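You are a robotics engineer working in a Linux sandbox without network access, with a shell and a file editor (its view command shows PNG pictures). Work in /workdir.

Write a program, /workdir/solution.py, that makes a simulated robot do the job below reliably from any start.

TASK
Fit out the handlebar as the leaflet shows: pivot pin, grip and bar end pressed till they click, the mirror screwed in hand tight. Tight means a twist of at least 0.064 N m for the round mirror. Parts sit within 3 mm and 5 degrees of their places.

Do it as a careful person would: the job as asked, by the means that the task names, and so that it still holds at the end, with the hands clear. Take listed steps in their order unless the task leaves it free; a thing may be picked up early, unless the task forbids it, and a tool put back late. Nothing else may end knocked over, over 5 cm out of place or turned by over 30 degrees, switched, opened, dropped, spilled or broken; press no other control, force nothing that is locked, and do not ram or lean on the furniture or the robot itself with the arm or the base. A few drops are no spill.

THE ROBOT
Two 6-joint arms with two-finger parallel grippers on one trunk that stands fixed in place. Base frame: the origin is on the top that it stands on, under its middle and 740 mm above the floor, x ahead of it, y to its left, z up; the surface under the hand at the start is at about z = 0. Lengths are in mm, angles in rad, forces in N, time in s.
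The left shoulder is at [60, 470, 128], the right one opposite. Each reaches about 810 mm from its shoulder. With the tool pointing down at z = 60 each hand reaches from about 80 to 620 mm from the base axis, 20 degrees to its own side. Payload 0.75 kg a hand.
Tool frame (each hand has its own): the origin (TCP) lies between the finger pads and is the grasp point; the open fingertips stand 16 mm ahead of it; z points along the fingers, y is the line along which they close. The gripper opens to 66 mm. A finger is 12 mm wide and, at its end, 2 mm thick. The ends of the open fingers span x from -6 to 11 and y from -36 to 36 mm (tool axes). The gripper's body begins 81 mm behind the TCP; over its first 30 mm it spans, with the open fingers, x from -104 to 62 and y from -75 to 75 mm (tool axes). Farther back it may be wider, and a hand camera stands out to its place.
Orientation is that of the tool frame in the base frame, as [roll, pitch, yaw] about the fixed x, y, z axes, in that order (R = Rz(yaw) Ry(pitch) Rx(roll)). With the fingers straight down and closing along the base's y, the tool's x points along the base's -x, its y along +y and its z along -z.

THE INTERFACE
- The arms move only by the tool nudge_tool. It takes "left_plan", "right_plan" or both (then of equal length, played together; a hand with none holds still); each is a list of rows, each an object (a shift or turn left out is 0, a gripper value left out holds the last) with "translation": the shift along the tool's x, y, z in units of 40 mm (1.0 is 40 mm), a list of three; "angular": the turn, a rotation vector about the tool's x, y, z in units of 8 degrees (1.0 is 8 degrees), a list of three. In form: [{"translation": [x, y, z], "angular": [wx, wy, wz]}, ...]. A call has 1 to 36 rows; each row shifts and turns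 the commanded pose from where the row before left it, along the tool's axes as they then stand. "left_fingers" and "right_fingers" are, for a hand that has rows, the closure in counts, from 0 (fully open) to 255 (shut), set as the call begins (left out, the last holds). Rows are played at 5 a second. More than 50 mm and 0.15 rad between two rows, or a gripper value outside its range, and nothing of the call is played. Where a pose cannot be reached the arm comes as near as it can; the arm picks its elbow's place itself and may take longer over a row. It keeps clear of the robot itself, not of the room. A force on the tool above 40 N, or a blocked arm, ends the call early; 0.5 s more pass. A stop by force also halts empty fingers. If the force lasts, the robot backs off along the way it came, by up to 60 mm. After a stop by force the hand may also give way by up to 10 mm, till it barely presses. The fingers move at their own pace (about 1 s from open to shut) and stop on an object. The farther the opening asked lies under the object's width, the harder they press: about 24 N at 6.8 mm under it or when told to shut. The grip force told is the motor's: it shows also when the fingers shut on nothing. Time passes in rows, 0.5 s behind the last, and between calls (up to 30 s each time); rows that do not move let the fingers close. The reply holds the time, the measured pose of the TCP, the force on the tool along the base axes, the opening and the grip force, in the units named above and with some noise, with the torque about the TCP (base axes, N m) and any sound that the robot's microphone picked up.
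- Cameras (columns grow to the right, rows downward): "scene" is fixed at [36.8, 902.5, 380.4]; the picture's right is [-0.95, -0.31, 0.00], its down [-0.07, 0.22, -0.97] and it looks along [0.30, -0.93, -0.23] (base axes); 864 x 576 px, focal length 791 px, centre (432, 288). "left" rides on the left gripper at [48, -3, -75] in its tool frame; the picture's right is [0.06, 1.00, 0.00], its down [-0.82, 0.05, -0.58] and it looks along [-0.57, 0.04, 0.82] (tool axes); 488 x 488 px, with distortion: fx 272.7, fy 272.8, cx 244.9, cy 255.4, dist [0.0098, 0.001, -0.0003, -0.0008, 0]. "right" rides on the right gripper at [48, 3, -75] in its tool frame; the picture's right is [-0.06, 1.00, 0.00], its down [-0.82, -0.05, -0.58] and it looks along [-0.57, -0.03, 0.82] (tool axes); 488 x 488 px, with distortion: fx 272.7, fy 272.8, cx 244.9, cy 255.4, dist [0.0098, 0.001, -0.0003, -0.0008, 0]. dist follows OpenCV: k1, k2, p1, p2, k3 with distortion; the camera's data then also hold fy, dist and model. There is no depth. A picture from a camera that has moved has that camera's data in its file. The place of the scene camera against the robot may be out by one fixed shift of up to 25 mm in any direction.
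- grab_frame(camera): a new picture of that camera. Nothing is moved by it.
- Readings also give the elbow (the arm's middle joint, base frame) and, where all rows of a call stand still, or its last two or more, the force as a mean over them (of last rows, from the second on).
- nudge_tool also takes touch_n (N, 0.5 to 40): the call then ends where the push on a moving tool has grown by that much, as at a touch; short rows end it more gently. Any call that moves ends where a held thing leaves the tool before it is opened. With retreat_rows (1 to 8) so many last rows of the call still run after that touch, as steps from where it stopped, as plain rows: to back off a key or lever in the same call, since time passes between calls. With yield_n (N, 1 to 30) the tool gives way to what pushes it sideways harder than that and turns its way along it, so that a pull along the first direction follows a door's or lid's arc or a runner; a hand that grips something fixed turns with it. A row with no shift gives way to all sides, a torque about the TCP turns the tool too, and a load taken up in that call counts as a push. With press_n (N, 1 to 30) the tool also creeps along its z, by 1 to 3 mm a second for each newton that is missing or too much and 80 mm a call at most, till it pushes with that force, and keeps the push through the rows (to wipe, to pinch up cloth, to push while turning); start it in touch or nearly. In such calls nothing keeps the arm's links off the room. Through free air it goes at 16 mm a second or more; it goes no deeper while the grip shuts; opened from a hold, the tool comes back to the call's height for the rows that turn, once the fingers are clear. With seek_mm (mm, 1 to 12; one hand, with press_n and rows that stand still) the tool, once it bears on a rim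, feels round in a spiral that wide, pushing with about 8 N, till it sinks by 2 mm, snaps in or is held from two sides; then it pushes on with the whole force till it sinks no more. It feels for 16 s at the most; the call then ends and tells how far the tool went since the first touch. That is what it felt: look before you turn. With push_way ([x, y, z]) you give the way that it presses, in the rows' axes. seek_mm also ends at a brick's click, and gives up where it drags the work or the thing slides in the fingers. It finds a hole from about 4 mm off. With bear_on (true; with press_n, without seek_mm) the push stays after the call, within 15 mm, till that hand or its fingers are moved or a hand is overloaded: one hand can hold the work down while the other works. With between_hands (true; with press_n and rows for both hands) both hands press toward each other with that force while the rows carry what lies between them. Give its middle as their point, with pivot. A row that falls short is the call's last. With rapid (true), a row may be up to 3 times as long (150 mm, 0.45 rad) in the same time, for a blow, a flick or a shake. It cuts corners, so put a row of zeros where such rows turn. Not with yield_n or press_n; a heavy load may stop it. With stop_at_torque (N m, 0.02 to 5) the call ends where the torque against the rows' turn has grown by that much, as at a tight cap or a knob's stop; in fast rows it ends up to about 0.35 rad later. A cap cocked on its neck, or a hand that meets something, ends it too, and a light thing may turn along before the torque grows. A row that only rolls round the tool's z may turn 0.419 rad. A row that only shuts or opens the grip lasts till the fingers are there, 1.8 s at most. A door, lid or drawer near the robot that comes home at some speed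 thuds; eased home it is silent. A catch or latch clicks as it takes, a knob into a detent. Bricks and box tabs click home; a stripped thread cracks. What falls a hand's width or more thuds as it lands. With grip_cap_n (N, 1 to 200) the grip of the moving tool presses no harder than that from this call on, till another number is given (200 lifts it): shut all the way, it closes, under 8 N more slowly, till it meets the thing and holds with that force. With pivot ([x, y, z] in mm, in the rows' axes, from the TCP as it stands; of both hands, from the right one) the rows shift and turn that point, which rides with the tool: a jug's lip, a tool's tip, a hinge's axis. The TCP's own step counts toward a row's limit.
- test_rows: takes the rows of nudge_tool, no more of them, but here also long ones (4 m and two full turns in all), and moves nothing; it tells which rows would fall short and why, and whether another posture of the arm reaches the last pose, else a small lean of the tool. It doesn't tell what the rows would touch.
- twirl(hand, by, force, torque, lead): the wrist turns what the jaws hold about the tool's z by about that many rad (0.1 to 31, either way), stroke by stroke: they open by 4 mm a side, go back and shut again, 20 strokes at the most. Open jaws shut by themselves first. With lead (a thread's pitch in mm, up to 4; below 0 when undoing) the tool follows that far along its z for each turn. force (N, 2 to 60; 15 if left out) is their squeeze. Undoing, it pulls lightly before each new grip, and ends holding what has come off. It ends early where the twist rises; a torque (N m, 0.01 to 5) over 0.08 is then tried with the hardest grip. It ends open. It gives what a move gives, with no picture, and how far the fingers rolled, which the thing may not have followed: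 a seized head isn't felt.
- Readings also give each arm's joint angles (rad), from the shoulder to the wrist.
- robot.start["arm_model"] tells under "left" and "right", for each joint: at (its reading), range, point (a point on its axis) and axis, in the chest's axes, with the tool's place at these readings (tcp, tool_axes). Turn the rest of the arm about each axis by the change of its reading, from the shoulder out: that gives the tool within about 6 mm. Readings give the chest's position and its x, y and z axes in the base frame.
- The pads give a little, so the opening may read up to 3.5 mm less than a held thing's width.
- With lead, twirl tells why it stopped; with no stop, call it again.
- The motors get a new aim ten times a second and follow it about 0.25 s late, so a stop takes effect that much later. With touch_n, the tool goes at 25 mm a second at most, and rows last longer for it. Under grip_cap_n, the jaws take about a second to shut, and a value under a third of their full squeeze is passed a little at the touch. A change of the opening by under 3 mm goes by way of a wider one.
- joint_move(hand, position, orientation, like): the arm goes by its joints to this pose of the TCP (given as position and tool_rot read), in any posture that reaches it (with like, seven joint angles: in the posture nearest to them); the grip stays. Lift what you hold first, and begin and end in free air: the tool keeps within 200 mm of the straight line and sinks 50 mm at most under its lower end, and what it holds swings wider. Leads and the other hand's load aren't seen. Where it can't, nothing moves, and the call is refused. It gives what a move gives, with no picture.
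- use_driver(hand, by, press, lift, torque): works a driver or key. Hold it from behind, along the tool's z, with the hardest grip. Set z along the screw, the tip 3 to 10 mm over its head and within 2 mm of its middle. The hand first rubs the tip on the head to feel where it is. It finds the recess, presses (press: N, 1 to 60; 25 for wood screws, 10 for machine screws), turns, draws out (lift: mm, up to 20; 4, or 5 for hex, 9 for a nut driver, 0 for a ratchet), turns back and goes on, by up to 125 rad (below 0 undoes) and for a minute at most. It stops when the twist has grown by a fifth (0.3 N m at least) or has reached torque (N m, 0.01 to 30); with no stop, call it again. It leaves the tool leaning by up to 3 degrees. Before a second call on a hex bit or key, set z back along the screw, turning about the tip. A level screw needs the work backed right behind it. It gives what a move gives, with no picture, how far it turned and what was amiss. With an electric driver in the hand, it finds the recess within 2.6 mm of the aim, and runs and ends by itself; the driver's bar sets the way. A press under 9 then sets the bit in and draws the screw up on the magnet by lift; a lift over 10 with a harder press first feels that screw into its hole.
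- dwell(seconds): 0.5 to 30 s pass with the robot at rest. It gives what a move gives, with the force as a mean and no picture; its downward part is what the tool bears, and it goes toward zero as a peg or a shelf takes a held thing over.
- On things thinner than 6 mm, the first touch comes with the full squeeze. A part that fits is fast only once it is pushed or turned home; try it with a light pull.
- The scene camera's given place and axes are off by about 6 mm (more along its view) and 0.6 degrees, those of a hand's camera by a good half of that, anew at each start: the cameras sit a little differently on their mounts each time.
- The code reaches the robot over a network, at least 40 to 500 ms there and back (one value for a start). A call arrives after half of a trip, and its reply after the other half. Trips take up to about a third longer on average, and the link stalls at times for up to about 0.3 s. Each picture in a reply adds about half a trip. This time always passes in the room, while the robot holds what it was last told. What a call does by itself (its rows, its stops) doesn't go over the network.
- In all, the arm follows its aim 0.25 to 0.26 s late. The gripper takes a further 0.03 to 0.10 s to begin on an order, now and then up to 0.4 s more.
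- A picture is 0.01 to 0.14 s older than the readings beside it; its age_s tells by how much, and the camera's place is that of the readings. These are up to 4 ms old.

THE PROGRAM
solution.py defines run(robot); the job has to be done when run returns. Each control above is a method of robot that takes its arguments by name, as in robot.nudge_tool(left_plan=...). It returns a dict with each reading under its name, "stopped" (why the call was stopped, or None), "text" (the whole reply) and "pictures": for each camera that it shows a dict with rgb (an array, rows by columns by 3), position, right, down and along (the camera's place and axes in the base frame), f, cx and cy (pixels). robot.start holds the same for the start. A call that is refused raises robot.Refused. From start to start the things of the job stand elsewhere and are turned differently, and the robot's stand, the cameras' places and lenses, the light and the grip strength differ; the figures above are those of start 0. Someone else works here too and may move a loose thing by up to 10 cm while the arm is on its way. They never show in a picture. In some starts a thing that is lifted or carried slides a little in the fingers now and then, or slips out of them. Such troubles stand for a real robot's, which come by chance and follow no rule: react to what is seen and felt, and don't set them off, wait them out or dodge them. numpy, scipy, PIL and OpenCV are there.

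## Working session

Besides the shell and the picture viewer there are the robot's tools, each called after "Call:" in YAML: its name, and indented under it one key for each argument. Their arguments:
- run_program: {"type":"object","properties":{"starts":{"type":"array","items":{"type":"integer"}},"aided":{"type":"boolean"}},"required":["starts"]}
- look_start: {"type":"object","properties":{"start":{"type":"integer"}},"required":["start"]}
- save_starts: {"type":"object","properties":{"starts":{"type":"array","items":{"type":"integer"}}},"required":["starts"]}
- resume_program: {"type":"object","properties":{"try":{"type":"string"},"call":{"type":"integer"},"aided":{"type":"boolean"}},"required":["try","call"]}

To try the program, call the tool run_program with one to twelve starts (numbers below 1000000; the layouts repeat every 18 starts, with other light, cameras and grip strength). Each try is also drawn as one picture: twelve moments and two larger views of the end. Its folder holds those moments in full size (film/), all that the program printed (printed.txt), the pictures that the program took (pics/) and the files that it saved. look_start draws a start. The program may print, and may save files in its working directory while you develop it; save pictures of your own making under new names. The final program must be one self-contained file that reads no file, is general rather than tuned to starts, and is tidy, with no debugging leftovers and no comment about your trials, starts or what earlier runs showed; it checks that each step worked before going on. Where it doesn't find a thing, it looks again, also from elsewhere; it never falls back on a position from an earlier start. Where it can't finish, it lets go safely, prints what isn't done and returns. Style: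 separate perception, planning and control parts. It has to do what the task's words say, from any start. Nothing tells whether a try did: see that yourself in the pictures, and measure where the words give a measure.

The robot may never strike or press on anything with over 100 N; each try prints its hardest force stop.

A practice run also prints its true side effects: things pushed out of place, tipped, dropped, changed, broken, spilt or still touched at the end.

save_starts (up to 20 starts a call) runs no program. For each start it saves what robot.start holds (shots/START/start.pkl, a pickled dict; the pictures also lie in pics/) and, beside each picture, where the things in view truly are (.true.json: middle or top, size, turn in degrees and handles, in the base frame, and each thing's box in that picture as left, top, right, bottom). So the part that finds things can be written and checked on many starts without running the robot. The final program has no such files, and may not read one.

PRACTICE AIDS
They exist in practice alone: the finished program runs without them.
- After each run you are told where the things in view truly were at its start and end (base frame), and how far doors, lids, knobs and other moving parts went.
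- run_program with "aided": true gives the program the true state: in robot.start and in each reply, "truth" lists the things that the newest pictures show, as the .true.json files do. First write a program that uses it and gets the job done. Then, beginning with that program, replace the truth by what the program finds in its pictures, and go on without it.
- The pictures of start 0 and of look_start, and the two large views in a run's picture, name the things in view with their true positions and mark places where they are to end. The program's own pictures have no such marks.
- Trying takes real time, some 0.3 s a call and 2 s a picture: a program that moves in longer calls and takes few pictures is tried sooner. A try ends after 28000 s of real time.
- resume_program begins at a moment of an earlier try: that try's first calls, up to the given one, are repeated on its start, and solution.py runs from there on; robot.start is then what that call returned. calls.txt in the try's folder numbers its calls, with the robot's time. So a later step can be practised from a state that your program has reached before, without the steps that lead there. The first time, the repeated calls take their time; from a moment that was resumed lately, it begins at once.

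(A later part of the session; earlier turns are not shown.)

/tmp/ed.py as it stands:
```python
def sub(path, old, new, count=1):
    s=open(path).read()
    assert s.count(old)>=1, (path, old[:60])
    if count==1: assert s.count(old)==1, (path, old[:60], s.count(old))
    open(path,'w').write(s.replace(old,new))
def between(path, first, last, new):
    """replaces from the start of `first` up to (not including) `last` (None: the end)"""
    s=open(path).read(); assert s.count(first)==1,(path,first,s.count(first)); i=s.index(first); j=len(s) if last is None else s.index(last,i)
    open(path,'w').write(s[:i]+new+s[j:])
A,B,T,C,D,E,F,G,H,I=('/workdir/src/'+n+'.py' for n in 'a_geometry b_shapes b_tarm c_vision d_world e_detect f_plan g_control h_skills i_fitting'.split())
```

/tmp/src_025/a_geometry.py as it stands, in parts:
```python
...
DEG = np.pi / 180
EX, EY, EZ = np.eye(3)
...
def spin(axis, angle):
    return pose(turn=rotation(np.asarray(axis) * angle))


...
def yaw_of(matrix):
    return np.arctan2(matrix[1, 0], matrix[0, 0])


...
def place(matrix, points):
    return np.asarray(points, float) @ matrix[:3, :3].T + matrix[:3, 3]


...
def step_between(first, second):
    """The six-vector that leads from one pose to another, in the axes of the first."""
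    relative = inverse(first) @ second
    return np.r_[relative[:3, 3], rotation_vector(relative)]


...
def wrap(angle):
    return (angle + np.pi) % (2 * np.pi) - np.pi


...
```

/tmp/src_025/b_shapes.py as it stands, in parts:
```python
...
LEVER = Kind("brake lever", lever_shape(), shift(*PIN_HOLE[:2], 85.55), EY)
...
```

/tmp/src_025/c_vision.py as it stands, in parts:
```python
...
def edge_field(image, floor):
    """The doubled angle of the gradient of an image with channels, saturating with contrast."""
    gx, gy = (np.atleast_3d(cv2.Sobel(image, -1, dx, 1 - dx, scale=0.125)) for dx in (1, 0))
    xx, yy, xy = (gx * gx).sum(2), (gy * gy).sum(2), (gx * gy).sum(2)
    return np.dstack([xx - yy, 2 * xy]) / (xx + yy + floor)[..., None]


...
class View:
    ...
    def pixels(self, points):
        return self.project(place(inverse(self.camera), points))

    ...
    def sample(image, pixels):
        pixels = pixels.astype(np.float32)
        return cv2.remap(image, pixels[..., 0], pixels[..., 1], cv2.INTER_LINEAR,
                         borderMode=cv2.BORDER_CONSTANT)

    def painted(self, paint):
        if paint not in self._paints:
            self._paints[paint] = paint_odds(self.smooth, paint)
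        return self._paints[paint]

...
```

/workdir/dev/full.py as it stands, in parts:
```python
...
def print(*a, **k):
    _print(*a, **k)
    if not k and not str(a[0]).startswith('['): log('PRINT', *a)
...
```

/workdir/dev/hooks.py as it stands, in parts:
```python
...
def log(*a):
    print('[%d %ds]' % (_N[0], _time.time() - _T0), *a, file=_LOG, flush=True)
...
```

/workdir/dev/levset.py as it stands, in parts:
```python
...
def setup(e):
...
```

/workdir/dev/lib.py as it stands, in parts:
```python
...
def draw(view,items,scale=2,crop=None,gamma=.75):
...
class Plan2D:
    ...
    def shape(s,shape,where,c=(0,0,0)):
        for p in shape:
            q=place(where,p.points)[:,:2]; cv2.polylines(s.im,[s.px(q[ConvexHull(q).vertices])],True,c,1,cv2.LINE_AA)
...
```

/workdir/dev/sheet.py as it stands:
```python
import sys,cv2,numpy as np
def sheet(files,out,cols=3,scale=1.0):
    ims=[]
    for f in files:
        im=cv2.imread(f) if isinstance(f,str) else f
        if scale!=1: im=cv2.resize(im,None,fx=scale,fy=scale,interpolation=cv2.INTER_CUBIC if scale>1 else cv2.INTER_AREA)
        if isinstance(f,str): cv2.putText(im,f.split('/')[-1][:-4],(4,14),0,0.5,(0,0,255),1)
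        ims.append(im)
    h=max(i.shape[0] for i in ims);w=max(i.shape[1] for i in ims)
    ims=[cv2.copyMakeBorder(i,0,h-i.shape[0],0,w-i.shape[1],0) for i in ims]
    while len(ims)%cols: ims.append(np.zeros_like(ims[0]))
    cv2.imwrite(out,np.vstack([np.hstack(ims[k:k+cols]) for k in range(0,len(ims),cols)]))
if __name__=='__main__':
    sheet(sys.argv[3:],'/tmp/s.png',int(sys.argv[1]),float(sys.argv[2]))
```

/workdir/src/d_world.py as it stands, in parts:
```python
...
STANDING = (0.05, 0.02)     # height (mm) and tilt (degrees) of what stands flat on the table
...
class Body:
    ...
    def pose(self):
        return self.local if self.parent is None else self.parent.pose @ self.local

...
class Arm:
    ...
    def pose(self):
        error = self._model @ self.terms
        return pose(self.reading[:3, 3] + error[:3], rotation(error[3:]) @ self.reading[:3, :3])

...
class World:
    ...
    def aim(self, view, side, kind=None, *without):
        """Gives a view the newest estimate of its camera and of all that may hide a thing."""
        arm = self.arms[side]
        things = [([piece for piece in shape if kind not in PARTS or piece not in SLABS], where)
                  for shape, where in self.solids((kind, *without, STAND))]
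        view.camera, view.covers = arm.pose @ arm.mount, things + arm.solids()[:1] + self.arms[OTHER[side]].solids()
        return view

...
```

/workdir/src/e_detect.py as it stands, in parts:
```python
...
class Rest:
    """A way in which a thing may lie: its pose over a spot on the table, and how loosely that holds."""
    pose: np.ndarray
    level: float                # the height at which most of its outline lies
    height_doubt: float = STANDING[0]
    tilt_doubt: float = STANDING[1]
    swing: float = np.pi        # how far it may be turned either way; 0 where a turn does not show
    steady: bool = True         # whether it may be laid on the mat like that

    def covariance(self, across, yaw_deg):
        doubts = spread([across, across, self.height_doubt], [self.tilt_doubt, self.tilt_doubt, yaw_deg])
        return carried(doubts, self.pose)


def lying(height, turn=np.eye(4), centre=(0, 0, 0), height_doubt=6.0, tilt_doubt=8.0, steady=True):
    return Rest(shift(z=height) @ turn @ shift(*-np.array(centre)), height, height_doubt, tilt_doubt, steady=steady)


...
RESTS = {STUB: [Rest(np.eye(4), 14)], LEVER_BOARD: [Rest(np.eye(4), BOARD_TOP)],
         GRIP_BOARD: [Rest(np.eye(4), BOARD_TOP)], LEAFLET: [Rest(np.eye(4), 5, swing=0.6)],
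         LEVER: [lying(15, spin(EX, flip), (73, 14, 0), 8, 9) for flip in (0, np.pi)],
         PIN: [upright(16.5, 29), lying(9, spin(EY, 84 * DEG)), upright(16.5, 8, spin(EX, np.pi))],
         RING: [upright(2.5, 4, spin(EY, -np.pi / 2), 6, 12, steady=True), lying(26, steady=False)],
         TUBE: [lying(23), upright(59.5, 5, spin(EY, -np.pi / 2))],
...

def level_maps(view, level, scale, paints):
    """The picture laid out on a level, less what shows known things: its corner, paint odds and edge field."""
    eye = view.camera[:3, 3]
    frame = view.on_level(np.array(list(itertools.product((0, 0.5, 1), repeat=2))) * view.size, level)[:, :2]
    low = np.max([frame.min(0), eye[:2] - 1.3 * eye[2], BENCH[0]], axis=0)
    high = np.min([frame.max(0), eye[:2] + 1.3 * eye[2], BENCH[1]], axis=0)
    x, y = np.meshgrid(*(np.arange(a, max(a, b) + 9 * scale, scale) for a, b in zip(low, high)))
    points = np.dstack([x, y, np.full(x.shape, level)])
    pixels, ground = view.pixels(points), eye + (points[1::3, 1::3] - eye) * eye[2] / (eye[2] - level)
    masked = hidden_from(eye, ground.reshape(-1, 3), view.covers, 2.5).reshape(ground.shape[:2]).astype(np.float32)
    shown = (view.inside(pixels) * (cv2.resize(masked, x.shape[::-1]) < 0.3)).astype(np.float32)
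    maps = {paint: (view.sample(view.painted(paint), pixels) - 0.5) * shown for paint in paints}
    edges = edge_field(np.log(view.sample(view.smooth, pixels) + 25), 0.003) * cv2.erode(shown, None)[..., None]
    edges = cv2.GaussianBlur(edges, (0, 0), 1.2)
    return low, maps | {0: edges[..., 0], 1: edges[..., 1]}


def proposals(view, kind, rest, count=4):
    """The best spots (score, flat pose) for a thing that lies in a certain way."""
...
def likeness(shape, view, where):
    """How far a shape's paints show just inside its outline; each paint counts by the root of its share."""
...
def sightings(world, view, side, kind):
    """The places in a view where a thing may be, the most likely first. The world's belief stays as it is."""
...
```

```bash
cd /workdir/dev; cat > lev1.py <<'EOF'
from levset import *
S=pickle.load(open('/workdir/dev/levset.pkl','rb'))
hard=('024_start4','027_start40','027_start41','027_start37','024_start17')
S=[e for e in S if e['run'] in hard and e['oracle'][0]>.55 and e['oracle'][1]>70]
for e in S[::3]:
    w,view,side=setup(e); sup,n,P,like=e['oracle']; c=place(P,(73,14,0))
    pr=proposals(view,LEVER,RESTS[LEVER][0],12)
    hit=[(i,round(float(s),2)) for i,(s,sp) in enumerate(pr) if np.linalg.norm(sp[:2,3]-c[:2])<20 and abs(wrap(yaw_of(sp)-yaw_of(P)))<.35]
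    print(e['run'],e['tag'],'sup %.2f n %d like %.2f'%(sup,n,like),'h %.0f'%view.camera[2,3],'best %.2f'%pr[0][0],pr[0][1][:2,3].round(),hit[:1])
EOF
OMP_NUM_THREADS=1 python lev1.py
cat > lev2.py <<'EOF'
from levset import *
S=pickle.load(open('/workdir/dev/levset.pkl','rb')); ims=[]
for run,tag in (('027_start40','015_l'),('027_start41','015_l'),('024_start4','015_l')):
    e=next(e for e in S if e['run']==run and e['tag']==tag); w,view,side=setup(e)
    low,m=level_maps(view,15,1.7,{'steel'}); c=((place(e['oracle'][2],(73,14,0))[:2]-low)/1.7).astype(int); sl=np.s_[max(c[1]-70,0):c[1]+70,max(c[0]-70,0):c[0]+70]
    x,y=np.meshgrid(low[0]+1.7*np.arange(m[0].shape[1]),low[1]+1.7*np.arange(m[0].shape[0])); rgb=view.sample(view.rgb,view.pixels(np.dstack([x,y,np.full(x.shape,15.)])))
    for k,a in enumerate((np.clip(rgb[sl][...,::-1],0,255),(m['steel'][sl]+.5)*255,np.hypot(m[0],m[1])[sl]*255)):
        f=f'/tmp/l_{run[-2:]}_{k}.png'; cv2.imwrite(f,cv2.resize(a.astype('uint8'),(420,420),interpolation=cv2.INTER_NEAREST)); ims.append(f)
print(' '.join(ims))
EOF
python sheet.py 3 1 $(OMP_NUM_THREADS=1 python lev2.py)
```

```text
024_start17 053_l sup 0.82 n 89 like 0.98 h 338 best 1.22 [413. 139.] [(0, 1.22)]
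024_start17 062_l sup 0.88 n 98 like 1.00 h 337 best 1.25 [412. 145.] [(0, 1.25)]
024_start17 099_l sup 0.73 n 198 like 0.90 h 147 best 1.20 [413. 143.] [(0, 1.2)]
024_start4 021_l sup 0.68 n 121 like 0.75 h 335 best 0.56 [304. 272.] [(0, 0.56)]
024_start4 040_l sup 0.63 n 93 like 0.49 h 334 best 0.54 [569. 571.] []
024_start4 076_r sup 0.60 n 83 like 0.69 h 339 best 0.54 [360. -90.] []
024_start4 097_l sup 0.83 n 117 like 0.93 h 290 best 0.48 [302. 272.] [(0, 0.48)]
024_start4 127_r sup 0.70 n 84 like 0.75 h 294 best 0.51 [ 351. -253.] []
024_start4 183_l sup 0.74 n 192 like 0.92 h 140 best 0.56 [323. 262.] [(0, 0.56)]
027_start37 021_l sup 0.76 n 124 like 0.95 h 318 best 0.90 [152. 293.] [(0, 0.9)]
027_start37 061_l sup 0.68 n 211 like 0.94 h 150 best 0.93 [162. 289.] [(0, 0.93)]
027_start37 082_l sup 0.68 n 210 like 0.93 h 155 best 0.92 [161. 289.] [(0, 0.92)]
027_start40 015_l sup 0.65 n 124 like 0.68 h 321 best 0.51 [396. 379.] []
027_start40 030_l sup 0.78 n 110 like 0.99 h 294 best 0.52 [357. 189.] [(8, 0.44)]
027_start40 061_l sup 0.66 n 127 like 0.74 h 323 best 0.53 [398. 379.] [(9, 0.45)]
027_start40 119_l sup 0.56 n 92 like 0.70 h 294 best 0.54 [296. 560.] []
027_start40 147_l sup 0.58 n 116 like 0.88 h 295 best 0.53 [362. 184.] [(8, 0.44)]
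027_start40 204_l sup 0.63 n 122 like 0.67 h 296 best 0.56 [294. 395.] []
027_start40 225_l sup 0.81 n 202 like 0.95 h 184 best 0.50 [307. 271.] [(0, 0.5)]
027_start41 015_l sup 0.73 n 121 like 0.96 h 320 best 0.55 [351. 368.] [(0, 0.55)]
027_start41 025_l sup 0.68 n 103 like 0.94 h 322 best 0.64 [345. 371.] [(0, 0.64)]
027_start41 037_l sup 0.61 n 120 like 0.67 h 171 best 0.58 [298. 612.] []
027_start41 049_l sup 0.69 n 120 like 0.93 h 258 best 0.52 [356. 361.] [(0, 0.52)]
027_start41 059_l sup 0.69 n 133 like 0.84 h 257 best 0.56 [351. 373.] [(0, 0.56)]
027_start41 112_l sup 0.75 n 208 like 0.85 h 183 best 0.58 [349. 373.] [(0, 0.58)]
```

View /tmp/s.png

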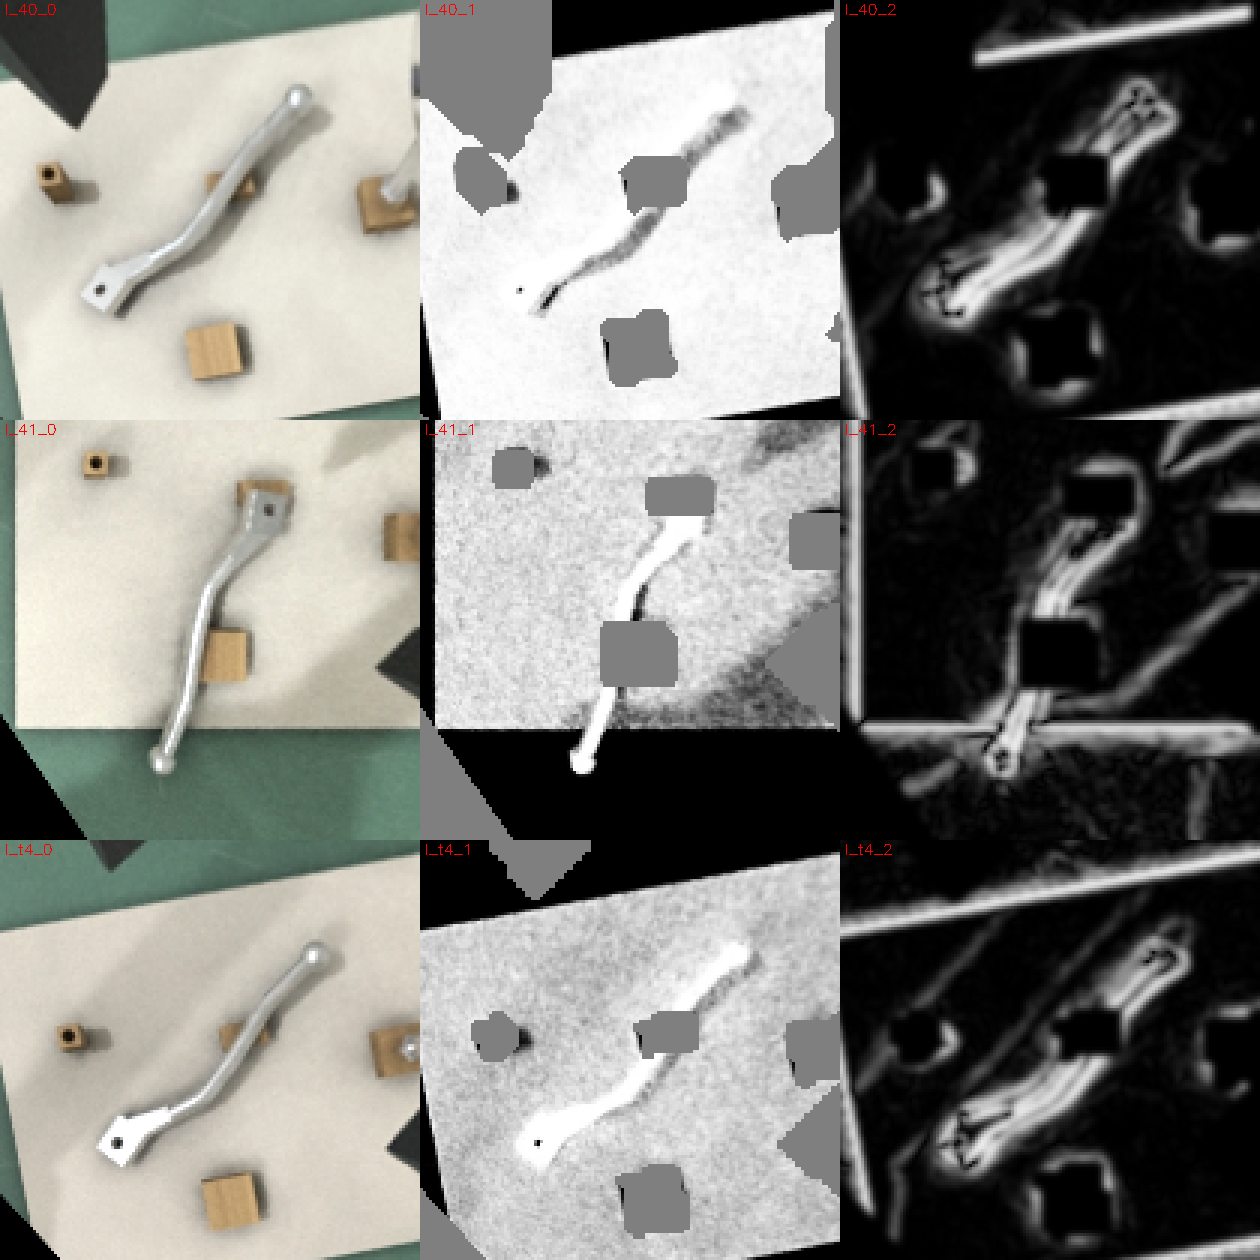

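```bash
cd /workdir/dev; cat > lev3.py <<'EOF'
from levset import *
S=pickle.load(open('/workdir/dev/levset.pkl','rb')); part=int(sys.argv[1]); out=[]
runs=sorted({e['run'] for e in S}); hard=('024_start4','027_start40','027_start41','027_start37','024_start17','027_start44')
E=[e for r in runs for e in ([x for x in S if x['run']==r][::2] if r in hard else [x for x in S if x['run']==r][:2])]
for e in E[part::2]:
    w,view,side=setup(e); sup,n,P,like=e['oracle']; c=place(e['ref'],(73,14,0))
    ss=sightings(w,view,side,LEVER)
    good=lambda s: np.linalg.norm(place(s.pose,(73,14,0))[:2]-c[:2])<25 and abs(wrap(yaw_of(s.pose)-yaw_of(P)))<.35 and s.pose[2,2]>0
    t=max([s.merit for s in ss if good(s)],default=0); F=[s for s in ss if np.linalg.norm(s.spot[:2,3]-c[:2])>50 ]; N=[s for s in ss if not good(s) and not any(s is x for x in F)]
    out.append((e['run'],e['tag'],sup>.55 and n>85 and like>.6 and side=='left',t,F[0].merit if F else 0,F[0].spot[:2,3].round() if F else None,N[0].merit if N else 0))
pickle.dump(out,open(f'/tmp/lev3_{part}.pkl','wb'))
EOF
cat > lev3.sh <<'EOF'
cd /workdir/dev; export OMP_NUM_THREADS=1; python lev3.py 0 & python lev3.py 1; wait
python - <<'PY'
import pickle,numpy as np
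R=sorted(sum((pickle.load(open(f'/tmp/lev3_{p}.pkl','rb')) for p in (0,1)),[]),key=lambda r:r[:2]); V=[r for r in R if r[2]]
t=np.array([r[3] for r in V]); print('visible',len(V),'of',len(R),'true merit pct',np.percentile(t,[0,5,10,25,50,90]).round(2),'<.33:',(t<.33).sum(),'<.48:',(t<.48).sum())
print('weak:',[(r[0][4:]+'/'+r[1],round(float(r[3]),2)) for r in V if r[3]<.5])
print('false:',[(r[0][4:]+'/'+r[1],round(float(r[4]),2),r[5].tolist()) for r in sorted(R,key=lambda r:-r[4])[:8]])
print('near-false over true:',[(r[0][4:]+'/'+r[1],round(float(r[6]),2),round(float(r[3]),2)) for r in R if r[6]>max(r[3]-.05,.33)])
PY
EOF
time bash lev3.sh
python - <<'EOF'
exec(open('/tmp/ed.py').read())
sub(E,'''def level_maps(view, level, scale, paints):''','''def stands_out(colours, window):
    """How far the hue of each pixel differs from that of its surroundings, from 0 to 1."""
    logs = np.log(colours + 8)
    hues = np.clip(128 + 250 * (logs - logs[..., 1:2]), 0, 255).astype(np.uint8)
    differences = (hues.astype(np.float32) - cv2.medianBlur(hues, int(window) | 1)) / 250
    return 1 - np.exp(-0.5 * np.sum(differences ** 2, axis=2) / 0.03 ** 2)


def level_maps(view, level, scale, paints):''')
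sub(E,'''    maps = {paint: (view.sample(view.painted(paint), pixels) - 0.5) * shown for paint in paints}
    edges = edge_field(np.log(view.sample(view.smooth, pixels) + 25), 0.003) * cv2.erode(shown, None)[..., None]
    edges = cv2.GaussianBlur(edges, (0, 0), 1.2)
    return low, maps | {0: edges[..., 0], 1: edges[..., 1]}
''','''    colours = view.sample(view.smooth, pixels)
    odds = {paint: view.sample(view.painted(paint), pixels) for paint in paints}
    if "steel" in odds:     # the steel pieces are slim, and their grey is close to that of the boards
        odds["steel"] *= stands_out(colours, 50 / scale)
    edges = edge_field(np.log(colours + 25), 0.003) * cv2.erode(shown, None)[..., None]
    edges = cv2.GaussianBlur(edges, (0, 0), 1.2)
    return low, {paint: (odds[paint] - 0.5) * shown for paint in paints} | {0: edges[..., 0], 1: edges[..., 1]}
''')
sub(E,'''    tilt_doubt: float = STANDING[1]
''','''    tilt_doubt: float | tuple = STANDING[1]
''')
sub(E,'''[self.tilt_doubt, self.tilt_doubt, yaw_deg])''','''np.r_[np.ones(2) * self.tilt_doubt, yaw_deg])''')
sub(E,'''(73, 14, 0), 8, 9) for''','''(73, 14, 0), 8, (13, 6)) for''')
EOF
bash lev3.sh
```

```text
visible 76 of 139 true merit pct [0.   0.   0.   0.49 0.61 0.77] <.33: 10 <.48: 18
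weak: [('start2/024_l', 0.49), ('start4/021_l', 0.46), ('start4/097_l', 0.32), ('start4/103_l', 0.0), ('start4/180_l', 0.49), ('start5/015_l', 0.49), ('start5/018_l', 0.4), ('start40/015_l', 0.0), ('start40/027_l', 0.0), ('start40/058_l', 0.0), ('start40/070_l', 0.0), ('start40/147_l', 0.0), ('start40/204_l', 0.0), ('start40/231_l', 0.41), ('start41/015_l', 0.39), ('start41/022_l', 0.49), ('start41/028_l', 0.39), ('start41/046_l', 0.0), ('start41/052_l', 0.45), ('start41/059_l', 0.35), ('start41/071_l', 0.0), ('start41/115_l', 0.47)]
false: [('start44/015_l', 0.79, [156.0, 258.0]), ('start40/027_l', 0.54, [521.0, 58.0]), ('start4/103_l', 0.45, [460.0, 560.0]), ('start47/027_l', 0.43, [509.0, 601.0]), ('start40/070_l', 0.42, [502.0, 60.0]), ('start44/027_l', 0.41, [553.0, 601.0]), ('start40/147_l', 0.4, [447.0, 245.0]), ('start40/204_l', 0.39, [262.0, 204.0])]
near-false over true: [('start39/018_l', 0.35, 0.29), ('start44/015_l', 0.33, 0.0)]
visible 76 of 139 true merit pct [0.24 0.39 0.44 0.56 0.65 0.79] <.33: 2 <.48: 12
weak: [('start2/024_l', 0.46), ('start2/019_l', 0.48), ('start5/018_l', 0.26), ('start40/015_l', 0.43), ('start40/027_l', 0.44), ('start40/058_l', 0.4), ('start40/204_l', 0.35), ('start40/231_l', 0.49), ('start41/015_l', 0.43), ('start41/028_l', 0.47), ('start41/046_l', 0.24), ('start41/052_l', 0.47), ('start41/059_l', 0.42), ('start41/071_l', 0.35), ('start41/115_l', 0.49)]
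false: [('start44/015_l', 0.79, [156.0, 258.0]), ('start40/052_l', 0.41, [420.0, 576.0]), ('start40/064_l', 0.36, [514.0, 109.0]), ('start4/149_r', 0.34, [375.0, -453.0]), ('start8/015_l', 0.34, [204.0, 221.0]), ('start4/040_l', 0.32, [370.0, 594.0]), ('start40/128_l', 0.31, [432.0, 593.0]), ('start4/136_r', 0.31, [370.0, -455.0])]
near-false over true: []
real	2m24.256s
user	2m58.332s
sys	1m9.995s
```

```bash
cd /workdir/dev; cat > lev4.py <<'EOF'
from levset import *
S=pickle.load(open('/workdir/dev/levset.pkl','rb')); ims=[]
want=[('025_start5','018_l'),('027_start41','046_l'),('027_start41','028_l'),('027_start41','052_l'),('024_start2','024_l'),('027_start40','015_l'),('027_start40','204_l'),('027_start40','231_l')]
for run,tag in want:
    e=next(e for e in S if e['run']==run and e['tag']==tag); w,view,side=setup(e); sup,n,P,like=e['oracle']; c=place(P,(73,14,0))
    pr=proposals(view,LEVER,RESTS[LEVER][0],4); ss=[s for s in sightings(w,view,side,LEVER) if np.linalg.norm(s.spot[:2,3]-c[:2])<25 and s.pose[2,2]>0]
    s=ss[0]; sc=next(x for x,sp in pr if np.allclose(sp,s.spot)); w.aim(view,side,LEVER); lk=likeness(LEVER.shape,view,s.pose)
    print(run,tag,'oracle %.2f n %d like %.2f'%(sup,n,like),'| merit %.2f sup %.2f like %.2f score %.2f shown %.2f'%(s.merit,s.support,lk,sc,s.merit/s.support/np.sqrt(lk*min(sc,1))),step_between(P,s.pose)[:3].round(),(step_between(P,s.pose)[3:]/DEG).round())
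    f=f'/tmp/l_{run[-2:]}_{tag}.png'; cv2.imwrite(f,draw(view,[(LEVER.shape,s.pose)],2,(300 if view.camera[2,3]<220 else 180,c))); ims.append(f)
    cv2.imwrite(f,cv2.resize(cv2.imread(f),(400,400)))
open('/tmp/ims','w').write(' '.join(ims))
EOF
OMP_NUM_THREADS=1 python lev4.py; python sheet.py 4 1 $(cat /tmp/ims)
```

```text
025_start5 018_l oracle 0.65 n 199 like 0.91 | merit 0.26 sup 0.63 like 0.30 score 0.62 shown 0.97 [-14. -14. -31.] [ 2. -3. -1.]
027_start41 046_l oracle 0.75 n 118 like 0.89 | merit 0.43 sup 0.66 like 0.79 score 0.54 shown 1.00 [  0.  -6. -16.] [-13.  -8.   2.]
027_start41 028_l oracle 0.74 n 219 like 0.83 | merit 0.40 sup 0.55 like 0.81 score 0.67 shown 1.00 [  1. -13. -12.] [-24. -11.   3.]
027_start41 052_l oracle 0.68 n 203 like 0.84 | merit 0.46 sup 0.71 like 0.78 score 0.55 shown 1.00 [2. 0. 3.] [-3. -0.  0.]
024_start2 024_l oracle 0.66 n 110 like 0.64 | merit 0.46 sup 0.69 like 0.51 score 0.87 shown 1.00 [ 2. -1. -6.] [-10.  -3.  -2.]
027_start40 015_l oracle 0.65 n 124 like 0.68 | merit 0.43 sup 0.62 like 0.75 score 0.65 shown 1.00 [-1. -4.  5.] [-14.  -2.   2.]
027_start40 204_l oracle 0.63 n 122 like 0.67 | merit 0.42 sup 0.58 like 0.94 score 0.54 shown 1.00 [-2. -8.  4.] [-17.  -5.  -7.]
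027_start40 231_l oracle 0.73 n 192 like 0.93 | merit 0.46 sup 0.57 like 0.98 score 0.67 shown 1.00 [  7.   1. -13.] [-18.  -6.  -1.]
```

View /tmp/s.png

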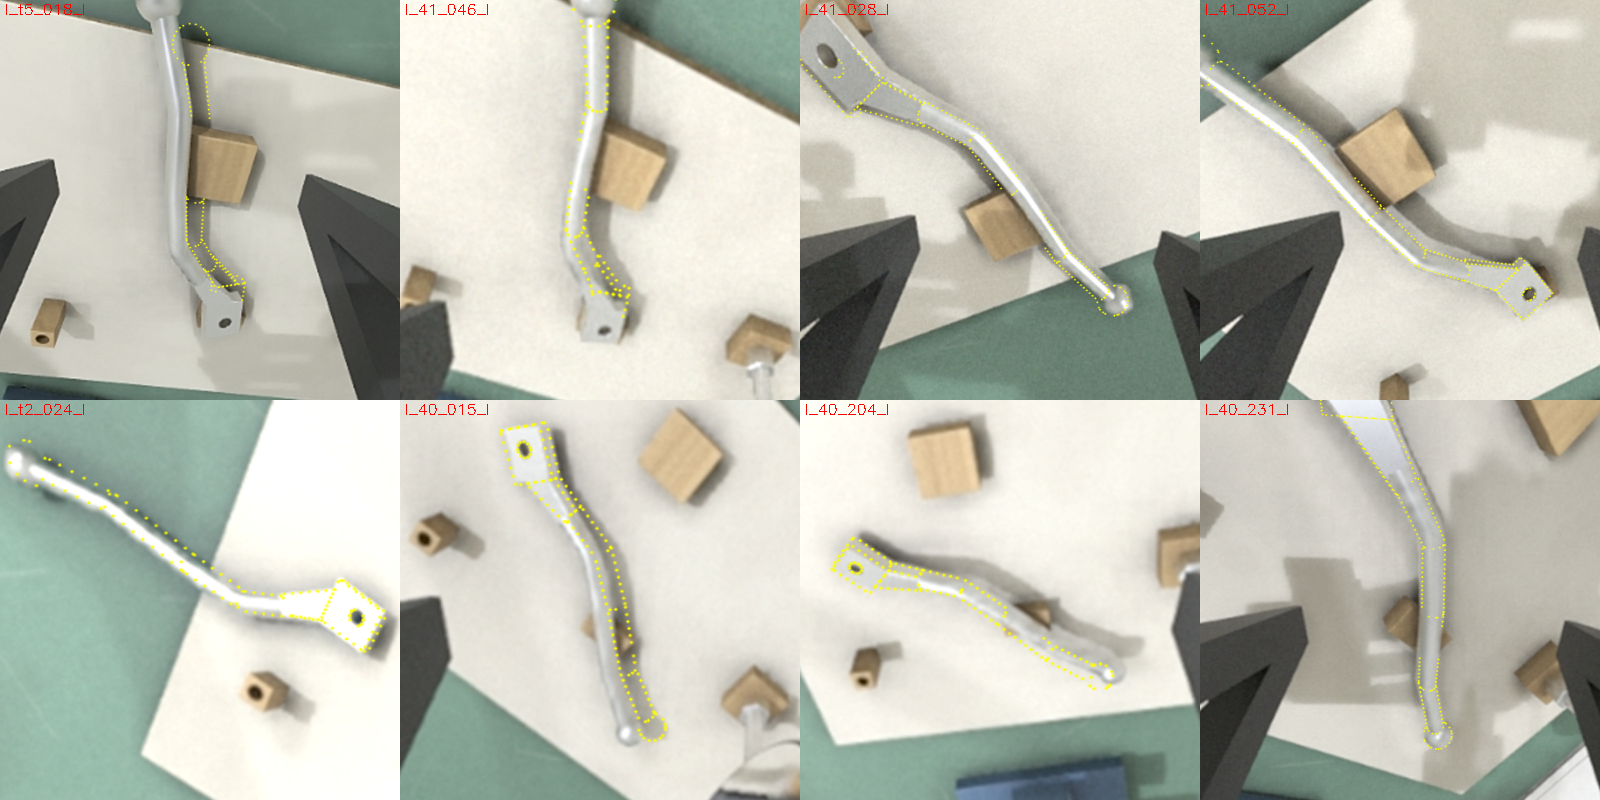

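```bash
cd /workdir/dev; python - <<'EOF'
exec(open('/tmp/ed.py').read())
sub(E,'''         LEVER: [lying(15, spin(EX, flip), (73, 14, 0), 8, (13, 6)) for flip in (0, np.pi)],
''','''         LEVER: [lying(height, spin(EX, roll * DEG), (73, 14, 0), doubt, (2 * doubt, 5), roll != 14)
                 for height, roll, doubt in ((10, 0, 5), (21, 14, 4), (14, 180, 7))],
''')
EOF
time bash lev3.sh; cd ..; python dev/sheet.py 3 0.55 runs/027_start37/ov/{049_l,053_l,061_l,075_l,082_l,086_l}.jpg; grep -v "call " runs/027_start37/log.txt | sed -n '/see 086_l brake/,/> enter/p' | cut -c1-170 | head -20
```

```text
visible 76 of 139 true merit pct [0.45 0.49 0.51 0.6  0.67 0.79] <.33: 0 <.48: 4
weak: [('start2/024_l', 0.45), ('start2/019_l', 0.5), ('start5/018_l', 0.47), ('start40/027_l', 0.5), ('start40/204_l', 0.46), ('start41/052_l', 0.47), ('start41/115_l', 0.49)]
false: [('start44/015_l', 0.8, [156.0, 256.0]), ('start4/040_l', 0.42, [367.0, 594.0]), ('start2/019_l', 0.4, [181.0, 331.0]), ('start4/142_r', 0.33, [175.0, -348.0]), ('start40/110_l', 0.33, [500.0, 576.0]), ('start40/128_l', 0.32, [442.0, 589.0]), ('start40/180_r', 0.31, [256.0, 197.0]), ('start40/052_l', 0.3, [478.0, 578.0])]
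near-false over true: [('start39/018_l', 0.35, 0.29)]
[86 396s]   see 086_l brake lever OK sup 0.59 n 200 like 0.76  moved [-0.9  0.4  1. ] [1.2 0.1 0.1]
[86 396s]   see 086_l brake lever OK sup 0.71 n 206 like 0.74 S moved [-0.8  0.9  0.4] [13.9  1.8  0.1]
[90 410s]   see 090_l brake lever OK sup 0.69 n 196 like 0.90  moved [ 0.9 -0.   0.3] [ 0.9 -0.3  1. ]
[93 415s]   settle left True 1 from [-1.1  0.8 -2.4] [ 0.  -0.1 -0.1] to [-0.7  0.6 -0.9] [-0.4 -0.1 -0. ] trim [ 0.   0.8 -0.  -0.8 -1.  -0. ]
[96 419s]   settle left True 2 from [-1.4 -0.7 -2.1] [ 0.1 -0.1 -0.1] to [-0.5 -0.5 -0.8] [-0.4  0.   0.1] trim [ 0.   2.7 -0.  -2.  -1.  -0.3]
[98 422s] > enter left brake lever
real	2m27.492s
user	3m58.824s
sys	0m26.515s
```

View /tmp/s.png

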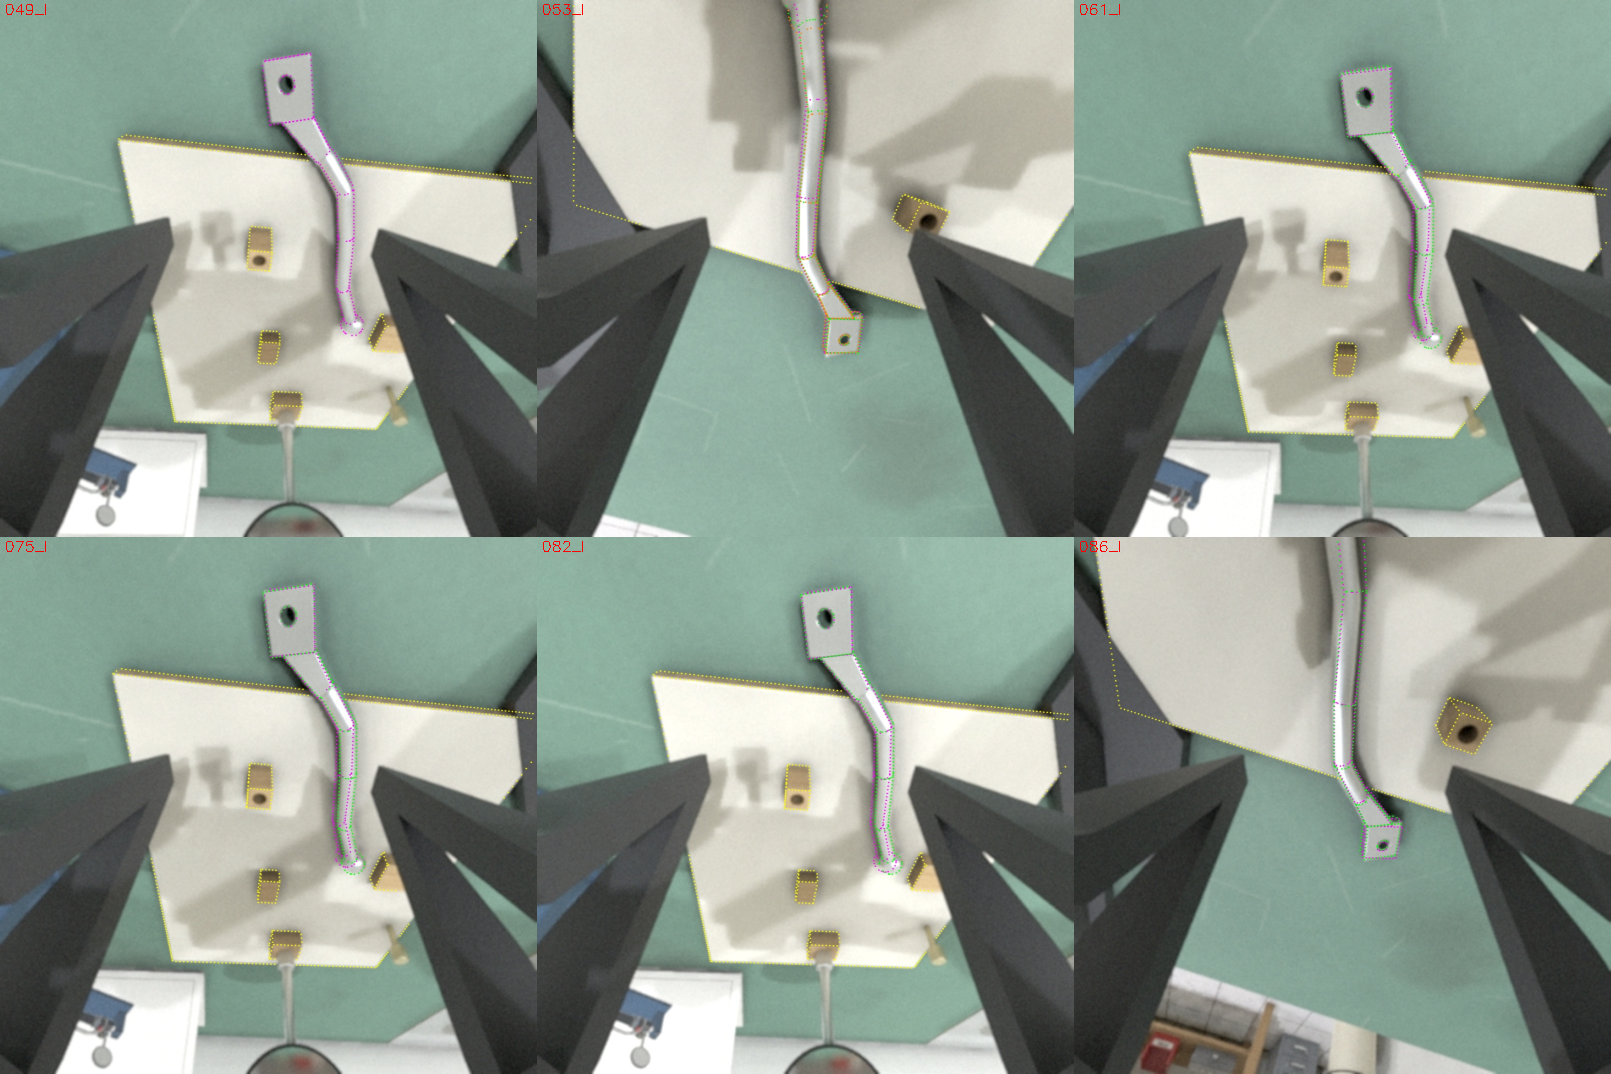

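```bash
cd /workdir; sed -n '/STEP turn the stub/,/> enter/p' runs/027_start43/log.txt | grep -v -E "see .* (stub|board)" | cut -c1-190 | sed 's/ R \[.*//' | head -48; echo ======; sed -n '/STEP turn the stub/,/> line_up/p' runs/027_start44/log.txt | grep -v -E "see .* (stub|board)" | cut -c1-190 | sed 's/ R \[.*//' | head -90
```

```text
[44 232s] STEP turn the stub to the arms True sim 116 s cpu 33 s
[44 232s] checkpoint 3
[44 232s] > locate brake lever
[44 232s] > study brake lever
[45 238s]    call nudge_tool L [223.3, 341.1, 89.9] [1.6, -1.2, 1.5] 66.0
[46 240s]    call dwell L [223.1, 341.2, 89.8] [1.5, -1.5, 1.4] 66.0
[47 241s]   see 047_l brake lever OK sup 0.63 n 186 like 0.84  moved [ 0.2  0.1 -1.6] [2.4 0.3 0.2]
[47 242s]   see 047_l brake lever OK sup 0.63 n 186 like 0.85 S moved [-0.   0.1 -2.6] [4.9 0.3 0.2]
[47 243s]   sightings 047_l brake lever ['0.49 [253. 336.] r0', '0.35 [272. 309.] r0', '0.31 [251. 360.] r1']
[47 243s] > put_in brake lever
[47 243s] > pick_up brake lever
[47 244s] > take left brake lever
[47 244s] > hover left brake lever
[48 248s]    call nudge_tool L [249.1, 339.9, 73.6] [-0.2, -0.1, -1.1] 66.0
[49 250s]    call dwell L [249.0, 339.8, 73.7] [0.2, 0.2, 0.0] 66.0
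[50 251s]   see 050_l brake lever OK sup 0.71 n 203 like 0.78  moved [-0.1 -0.2  1.8] [-4.1 -0.4 -0.3]
[51 253s]    call nudge_tool L [250.1, 341.0, 73.7] [-0.7, 2.2, -2.0] 66.0
[52 254s]    call dwell L [250.1, 340.7, 73.8] [-0.5, 0.1, -2.9] 66.0
[53 256s]   see 053_l brake lever OK sup 0.71 n 206 like 0.76  moved [-0.   0.2  1.1] [-1.8  0.1 -0.2]
[54 257s]    call nudge_tool L [250.7, 340.4, 74.3] [1.0, 0.1, -1.8] 27.0
[55 259s]    call nudge_tool L [261.9, 341.8, 45.6] [1.0, -1.3, -0.3] 27.0
[55 259s]   settle left True 0 from [ 0.2  0.6 -0.3] [-0.1  0.3 -0.1] to [ 0.2  0.6 -0.3] [-0.1  0.3 -0.1] trim [0. 0. 0. 0. 0. 0.]
[56 260s]    call nudge_tool L [264.5, 341.5, 32.3] [-0.1, -1.1, -1.4] 27.0
[56 260s]   settle left True 0 from [-0.7 -0.4 -0.8] [ 0.   0.1 -0. ] to [-0.7 -0.4 -0.8] [ 0.   0.1 -0. ] trim [0. 0. 0. 0. 0. 0.]
[57 261s]    call nudge_tool L [266.2, 340.9, 35.2] [-0.6, 0.6, 3.9] 0.0
[58 262s]    call nudge_tool L [266.1, 340.6, 35.4] [-0.2, 0.0, -0.8] 26.0
[59 264s]    call nudge_tool L [252.0, 340.2, 76.2] [-2.3, 2.1, -1.5] 26.0
[59 264s] PRINT fit the brake lever: the fingers missed the brake lever
[59 264s] > recover
[60 265s]    call dwell L [252.4, 339.9, 76.6] [-0.7, 1.1, 0.6] 26.0
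[61 266s]    call nudge_tool L [252.3, 339.8, 76.6] [-2.2, 1.6, -0.8] 36.0
[61 266s] > draw_back left 25
[62 267s]    call nudge_tool L [245.3, 339.0, 99.9] [1.6, -1.7, -1.2] 36.0
[63 269s]    call nudge_tool L [245.0, 338.7, 99.9] [-0.5, 0.0, -1.4] 66.0
[64 269s]    call dwell L [245.1, 338.6, 100.0] [-0.2, -0.7, -0.1] 66.0
[66 275s] > locate brake lever
[66 275s] > study brake lever
[67 283s]    call nudge_tool L [222.0, 341.9, 87.5] [0.6, 0.5, -1.1] 66.0
[68 285s]    call dwell L [222.1, 341.8, 87.7] [1.2, 0.5, -1.8] 66.0
[69 286s]   see 069_l brake lever OK sup 0.55 n 184 like 0.84 S moved [ 1.4 -1.5  1.4] [ 8.6  6.9 -0.3]
[69 286s]   see 069_l brake lever OK sup 0.56 n 192 like 0.83 S moved [ 1.4 -1.4  2.6] [10.7  6.8 -0.8]
[69 289s]   sightings 069_l brake lever ['0.56 [262. 336.] r0', '0.39 [254. 359.] r1', '0.30 [275. 310.] r0']
[69 289s]   see 069_l brake lever OK sup 0.77 n 202 like 0.81  moved [-0.1 -1.3 -3.1] [ 1.3 -1.2 -0.1]
[69 289s] > put_in brake lever
[69 289s] > pick_up brake lever
[69 291s] > take left brake lever
[69 291s] > hover left brake lever
[70 296s]    call nudge_tool L [271.0, 345.3, 72.1] [-2.3, 0.9, -2.1] 66.0
======
[70 322s] STEP turn the stub to the arms True sim 164 s cpu 51 s
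[70 322s] checkpoint 3
[70 322s] > locate brake lever
[70 322s] > study brake lever
[71 329s]    call nudge_tool L [195.5, 346.7, 71.6] [-1.6, -0.4, 0.9] 66.1
[72 330s]    call dwell L [195.5, 346.8, 71.6] [-0.7, 0.4, 0.7] 66.1
[73 332s]   see 073_l brake lever OK sup 0.67 n 201 like 0.67  moved [ 0.7 -2.5  1.9] [1.5 1.4 0.4]
[73 333s]   see 073_l brake lever OK sup 0.67 n 199 like 0.69 S moved [ 0.6 -3.5  0.2] [1.7 0.5 1. ]
[73 335s]   sightings 073_l brake lever ['0.57 [145. 329.] r0', '0.23 [143. 335.] r1', '0.19 [181. 305.] r0']
[73 335s] > put_in brake lever
[73 335s] > pick_up brake lever
[73 336s] > take left brake lever
[73 336s] > hover left brake lever
[74 342s]    call nudge_tool L [161.1, 305.7, 59.3] [2.7, -3.4, -0.6] 66.1
[75 343s]    call dwell L [160.8, 305.7, 59.2] [2.7, -2.4, -0.2] 66.1
[76 345s]   see 076_l brake lever OK sup 0.76 n 132 like 0.84  moved [0.1 2.1 1.3] [ 0.5  0.4 -0.3]
[77 346s]    call nudge_tool L [160.2, 305.6, 59.2] [1.7, -3.1, 0.3] 26.1
[78 348s]    call nudge_tool L [162.3, 305.6, 29.6] [0.9, -1.2, -1.1] 26.1
[79 349s]    call nudge_tool L [162.2, 305.9, 29.7] [-1.1, 1.0, -1.1] 26.1
[80 350s]    call nudge_tool L [162.2, 306.0, 29.8] [-0.5, -0.6, -1.4] 26.1
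[81 351s]    call nudge_tool L [163.4, 306.3, 29.9] [-0.1, -0.8, -1.4] 26.1
[81 351s]   settle left False 3 from [-1.4 -1.7 -0.1] [ 0.1 -0.2  0.2] to [-1.2 -0.4 -0.4] [ 0.1 -0.1  0.2] trim [ 2.6  0.   0.5 -0.1  1.9  1.7]
[82 353s]    call nudge_tool L [163.1, 306.5, 15.7] [2.0, 0.5, 3.8] 25.8
[82 353s]   settle left True 0 from [-0.9 -0.9 -0.1] [-0.1 -0.1  0. ] to [-0.9 -0.9 -0.1] [-0.1 -0.1  0. ] trim [ 2.6  0.   0.5 -0.1  1.9  1.7]
[83 354s]    call nudge_tool L [162.4, 305.9, 15.7] [0.3, -1.2, -0.2] 8.7
[84 357s] REPLY nudge_tool ['stopped in row 8 (left hand): the held thing left the tool; the commanded pose is now the measured one']
[84 357s]    call nudge_tool L [162.4, 303.9, 50.5] [-1.6, 0.0, -0.4] 0.0
[84 357s] PRINT fit the brake lever: a move ended early (stopped in row 8 (left hand): the held thing left the tool; the commanded pose is now the measured one)
[84 357s] > recover
[85 359s]    call dwell L [162.4, 303.9, 50.5] [0.8, 0.8, -0.3] 0.0
[86 360s]    call nudge_tool L [162.5, 303.9, 50.5] [-0.8, 0.4, -0.6] 9.9
[86 360s] > draw_back left 25
[87 362s]    call nudge_tool L [162.7, 302.9, 78.0] [-0.5, 1.6, -1.3] 9.9
[88 363s]    call nudge_tool L [162.5, 302.4, 78.2] [-2.2, 2.8, -1.6] 65.5
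[89 364s]    call dwell L [162.7, 302.2, 78.4] [-1.2, 1.5, -2.0] 65.5
[91 368s] > locate brake lever
[91 368s] > study brake lever
[91 368s] > find brake lever
[91 368s] > overview left 65
[92 376s]    call joint_move L [163.1, 302.2, 78.7] [1.9, -2.4, 0.9] 65.5
[93 383s]    call nudge_tool L [169.2, 339.8, 239.2] [-1.6, 0.1, -1.1] 65.5
[94 384s]    call dwell L [169.3, 339.6, 239.0] [-1.1, 1.4, -2.8] 65.5
[95 390s]   sightings 095_l brake lever ['0.69 [149. 325.] r0', '0.40 [184. 300.] r0', '0.30 [141. 334.] r1']
[95 390s] > confirm brake lever
[96 400s]    call nudge_tool L [182.9, 314.9, 85.9] [-0.2, -0.5, -0.4] 65.5
[97 401s]    call dwell L [182.8, 314.9, 86.0] [2.3, -1.0, 0.4] 65.5
[98 404s]   sightings 098_l brake lever ['0.62 [149. 326.] r0', '0.33 [184. 303.] r0', '0.29 [192. 258.] r1']
[98 404s]   see 098_l brake lever OK sup 0.67 n 200 like 0.81  moved [ 1.2 -0.7 -9.7] [-6.7 -1.6 -0.8]
[98 404s] > study brake lever
[99 410s]    call nudge_tool L [198.1, 345.2, 71.8] [-1.5, -0.2, -1.6] 65.5
[100 411s]    call dwell L [198.1, 345.1, 71.9] [0.5, 1.1, -1.4] 65.5
[101 412s]   see 101_l brake lever OK sup 0.67 n 204 like 0.69  moved [-0.2 -0.1 -0.7] [ 3.6  0.4 -0.1]
[101 413s]   see 101_l brake lever OK sup 0.68 n 203 like 0.67 S moved [-0.2 -0.  -1.2] [ 6.3  0.6 -0.1]
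[101 414s]   sightings 101_l brake lever ['0.56 [150. 327.] r0', '0.25 [147. 335.] r1', '0.24 [194. 259.] r1']
[101 414s] > put_in brake lever
[101 414s] > pick_up brake lever
[101 415s] > take left brake lever
[101 415s] > hover left brake lever
[102 420s]    call nudge_tool L [158.6, 330.7, 60.9] [3.4, -3.2, 0.9] 65.5
[103 422s]    call dwell L [158.4, 330.7, 60.7] [2.8, -3.2, 0.7] 65.5
[104 423s]   see 104_l brake lever OK sup 0.79 n 201 like 0.89  moved [0.6 0.8 0.2] [ 0.6 -0.1  0.2]
[105 424s]    call nudge_tool L [158.6, 331.1, 60.6] [0.3, 1.5, 0.5] 26.4
[106 426s]    call nudge_tool L [154.9, 334.8, 31.3] [0.7, 1.5, -0.6] 26.4
[106 426s]   settle left True 0 from [-0.5  0.4 -0.7] [-0.  -0.3 -0.2] to [-0.5  0.4 -0.7] [-0.  -0.3 -0.2] trim [ 0.2  0.   0.  -0.   0.1  0.1]
[107 428s]    call nudge_tool L [154.6, 336.7, 16.9] [-0.3, -0.8, -1.6] 26.4
[108 429s]    call nudge_tool L [154.5, 336.7, 16.9] [1.2, -1.8, -2.6] 26.4
[109 430s]    call nudge_tool L [153.4, 337.3, 17.1] [2.2, -1.1, -2.4] 26.4
[109 430s]   settle left True 2 from [-0.9  1.6 -0.1] [ 0.1 -0.3 -0.1] to [ 0.2  0.7 -0.2] [ 0.3 -0.1 -0.1] trim [-1.8  0.   0.  -0.   1.4 -1.9]
[110 431s]    call nudge_tool L [153.2, 337.1, 17.1] [1.4, 0.2, 0.2] 8.7
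[111 434s]    call nudge_tool L [152.2, 335.0, 52.1] [-1.4, -1.4, 0.1] 8.7
[111 434s] > enter left brake lever
[111 434s] > present left brake lever
[112 441s]    call nudge_tool L [330.4, 19.6, 93.9] [-1.6, 0.7, -3.3] 8.7
[112 441s] > post_observer left brake lever
[113 454s]    call nudge_tool L [330.9, 19.5, 95.3] [-1.0, 0.2, -1.7] 8.7
[114 456s]    call dwell L [330.9, 19.5, 95.4] [0.8, 0.5, -1.1] 8.7
[116 460s]   see 116_r brake lever OK sup 0.77 n 123 like 0.57  moved [  1.4  -1.2 -11. ] [ 4.4 -7.8  1.9]
[116 460s]   see 116_l brake lever OK sup 0.73 n 233 like 0.91  moved [-0.3  1.1  0.3] [ 0.8  0.1 -0.5]
[116 460s] watched True brake lever d 42.0 aside [  0.8   0.  -11.8] ang [ 5.  -7.4  1.5] F [-0.  1. -1.] w 8.7
[116 460s] PRINT fit the brake lever: the brake lever has turned in the fingers
[116 460s] > recover
[117 464s]    call dwell L [330.8, 19.5, 95.9] [0.3, -0.4, -1.9] 8.7
[118 465s]    call nudge_tool L [330.8, 19.5, 95.9] [-0.2, -1.8, -0.3] 8.7
[119 467s]    call dwell L [330.8, 19.5, 96.0] [0.5, -0.5, -1.5] 8.7
[121 470s] > put_in brake lever
[121 470s] > pass_on left brake lever
[121 472s] > hand_over left brake lever
[121 474s] > lay_down left brake lever
[122 485s]    call nudge_tool L [374.4, 114.3, 52.9] [-0.9, 0.4, -2.6] 8.7
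[123 489s]    call nudge_tool L [373.8, 114.8, 16.8] [-0.8, 1.2, -2.1] 8.7
```

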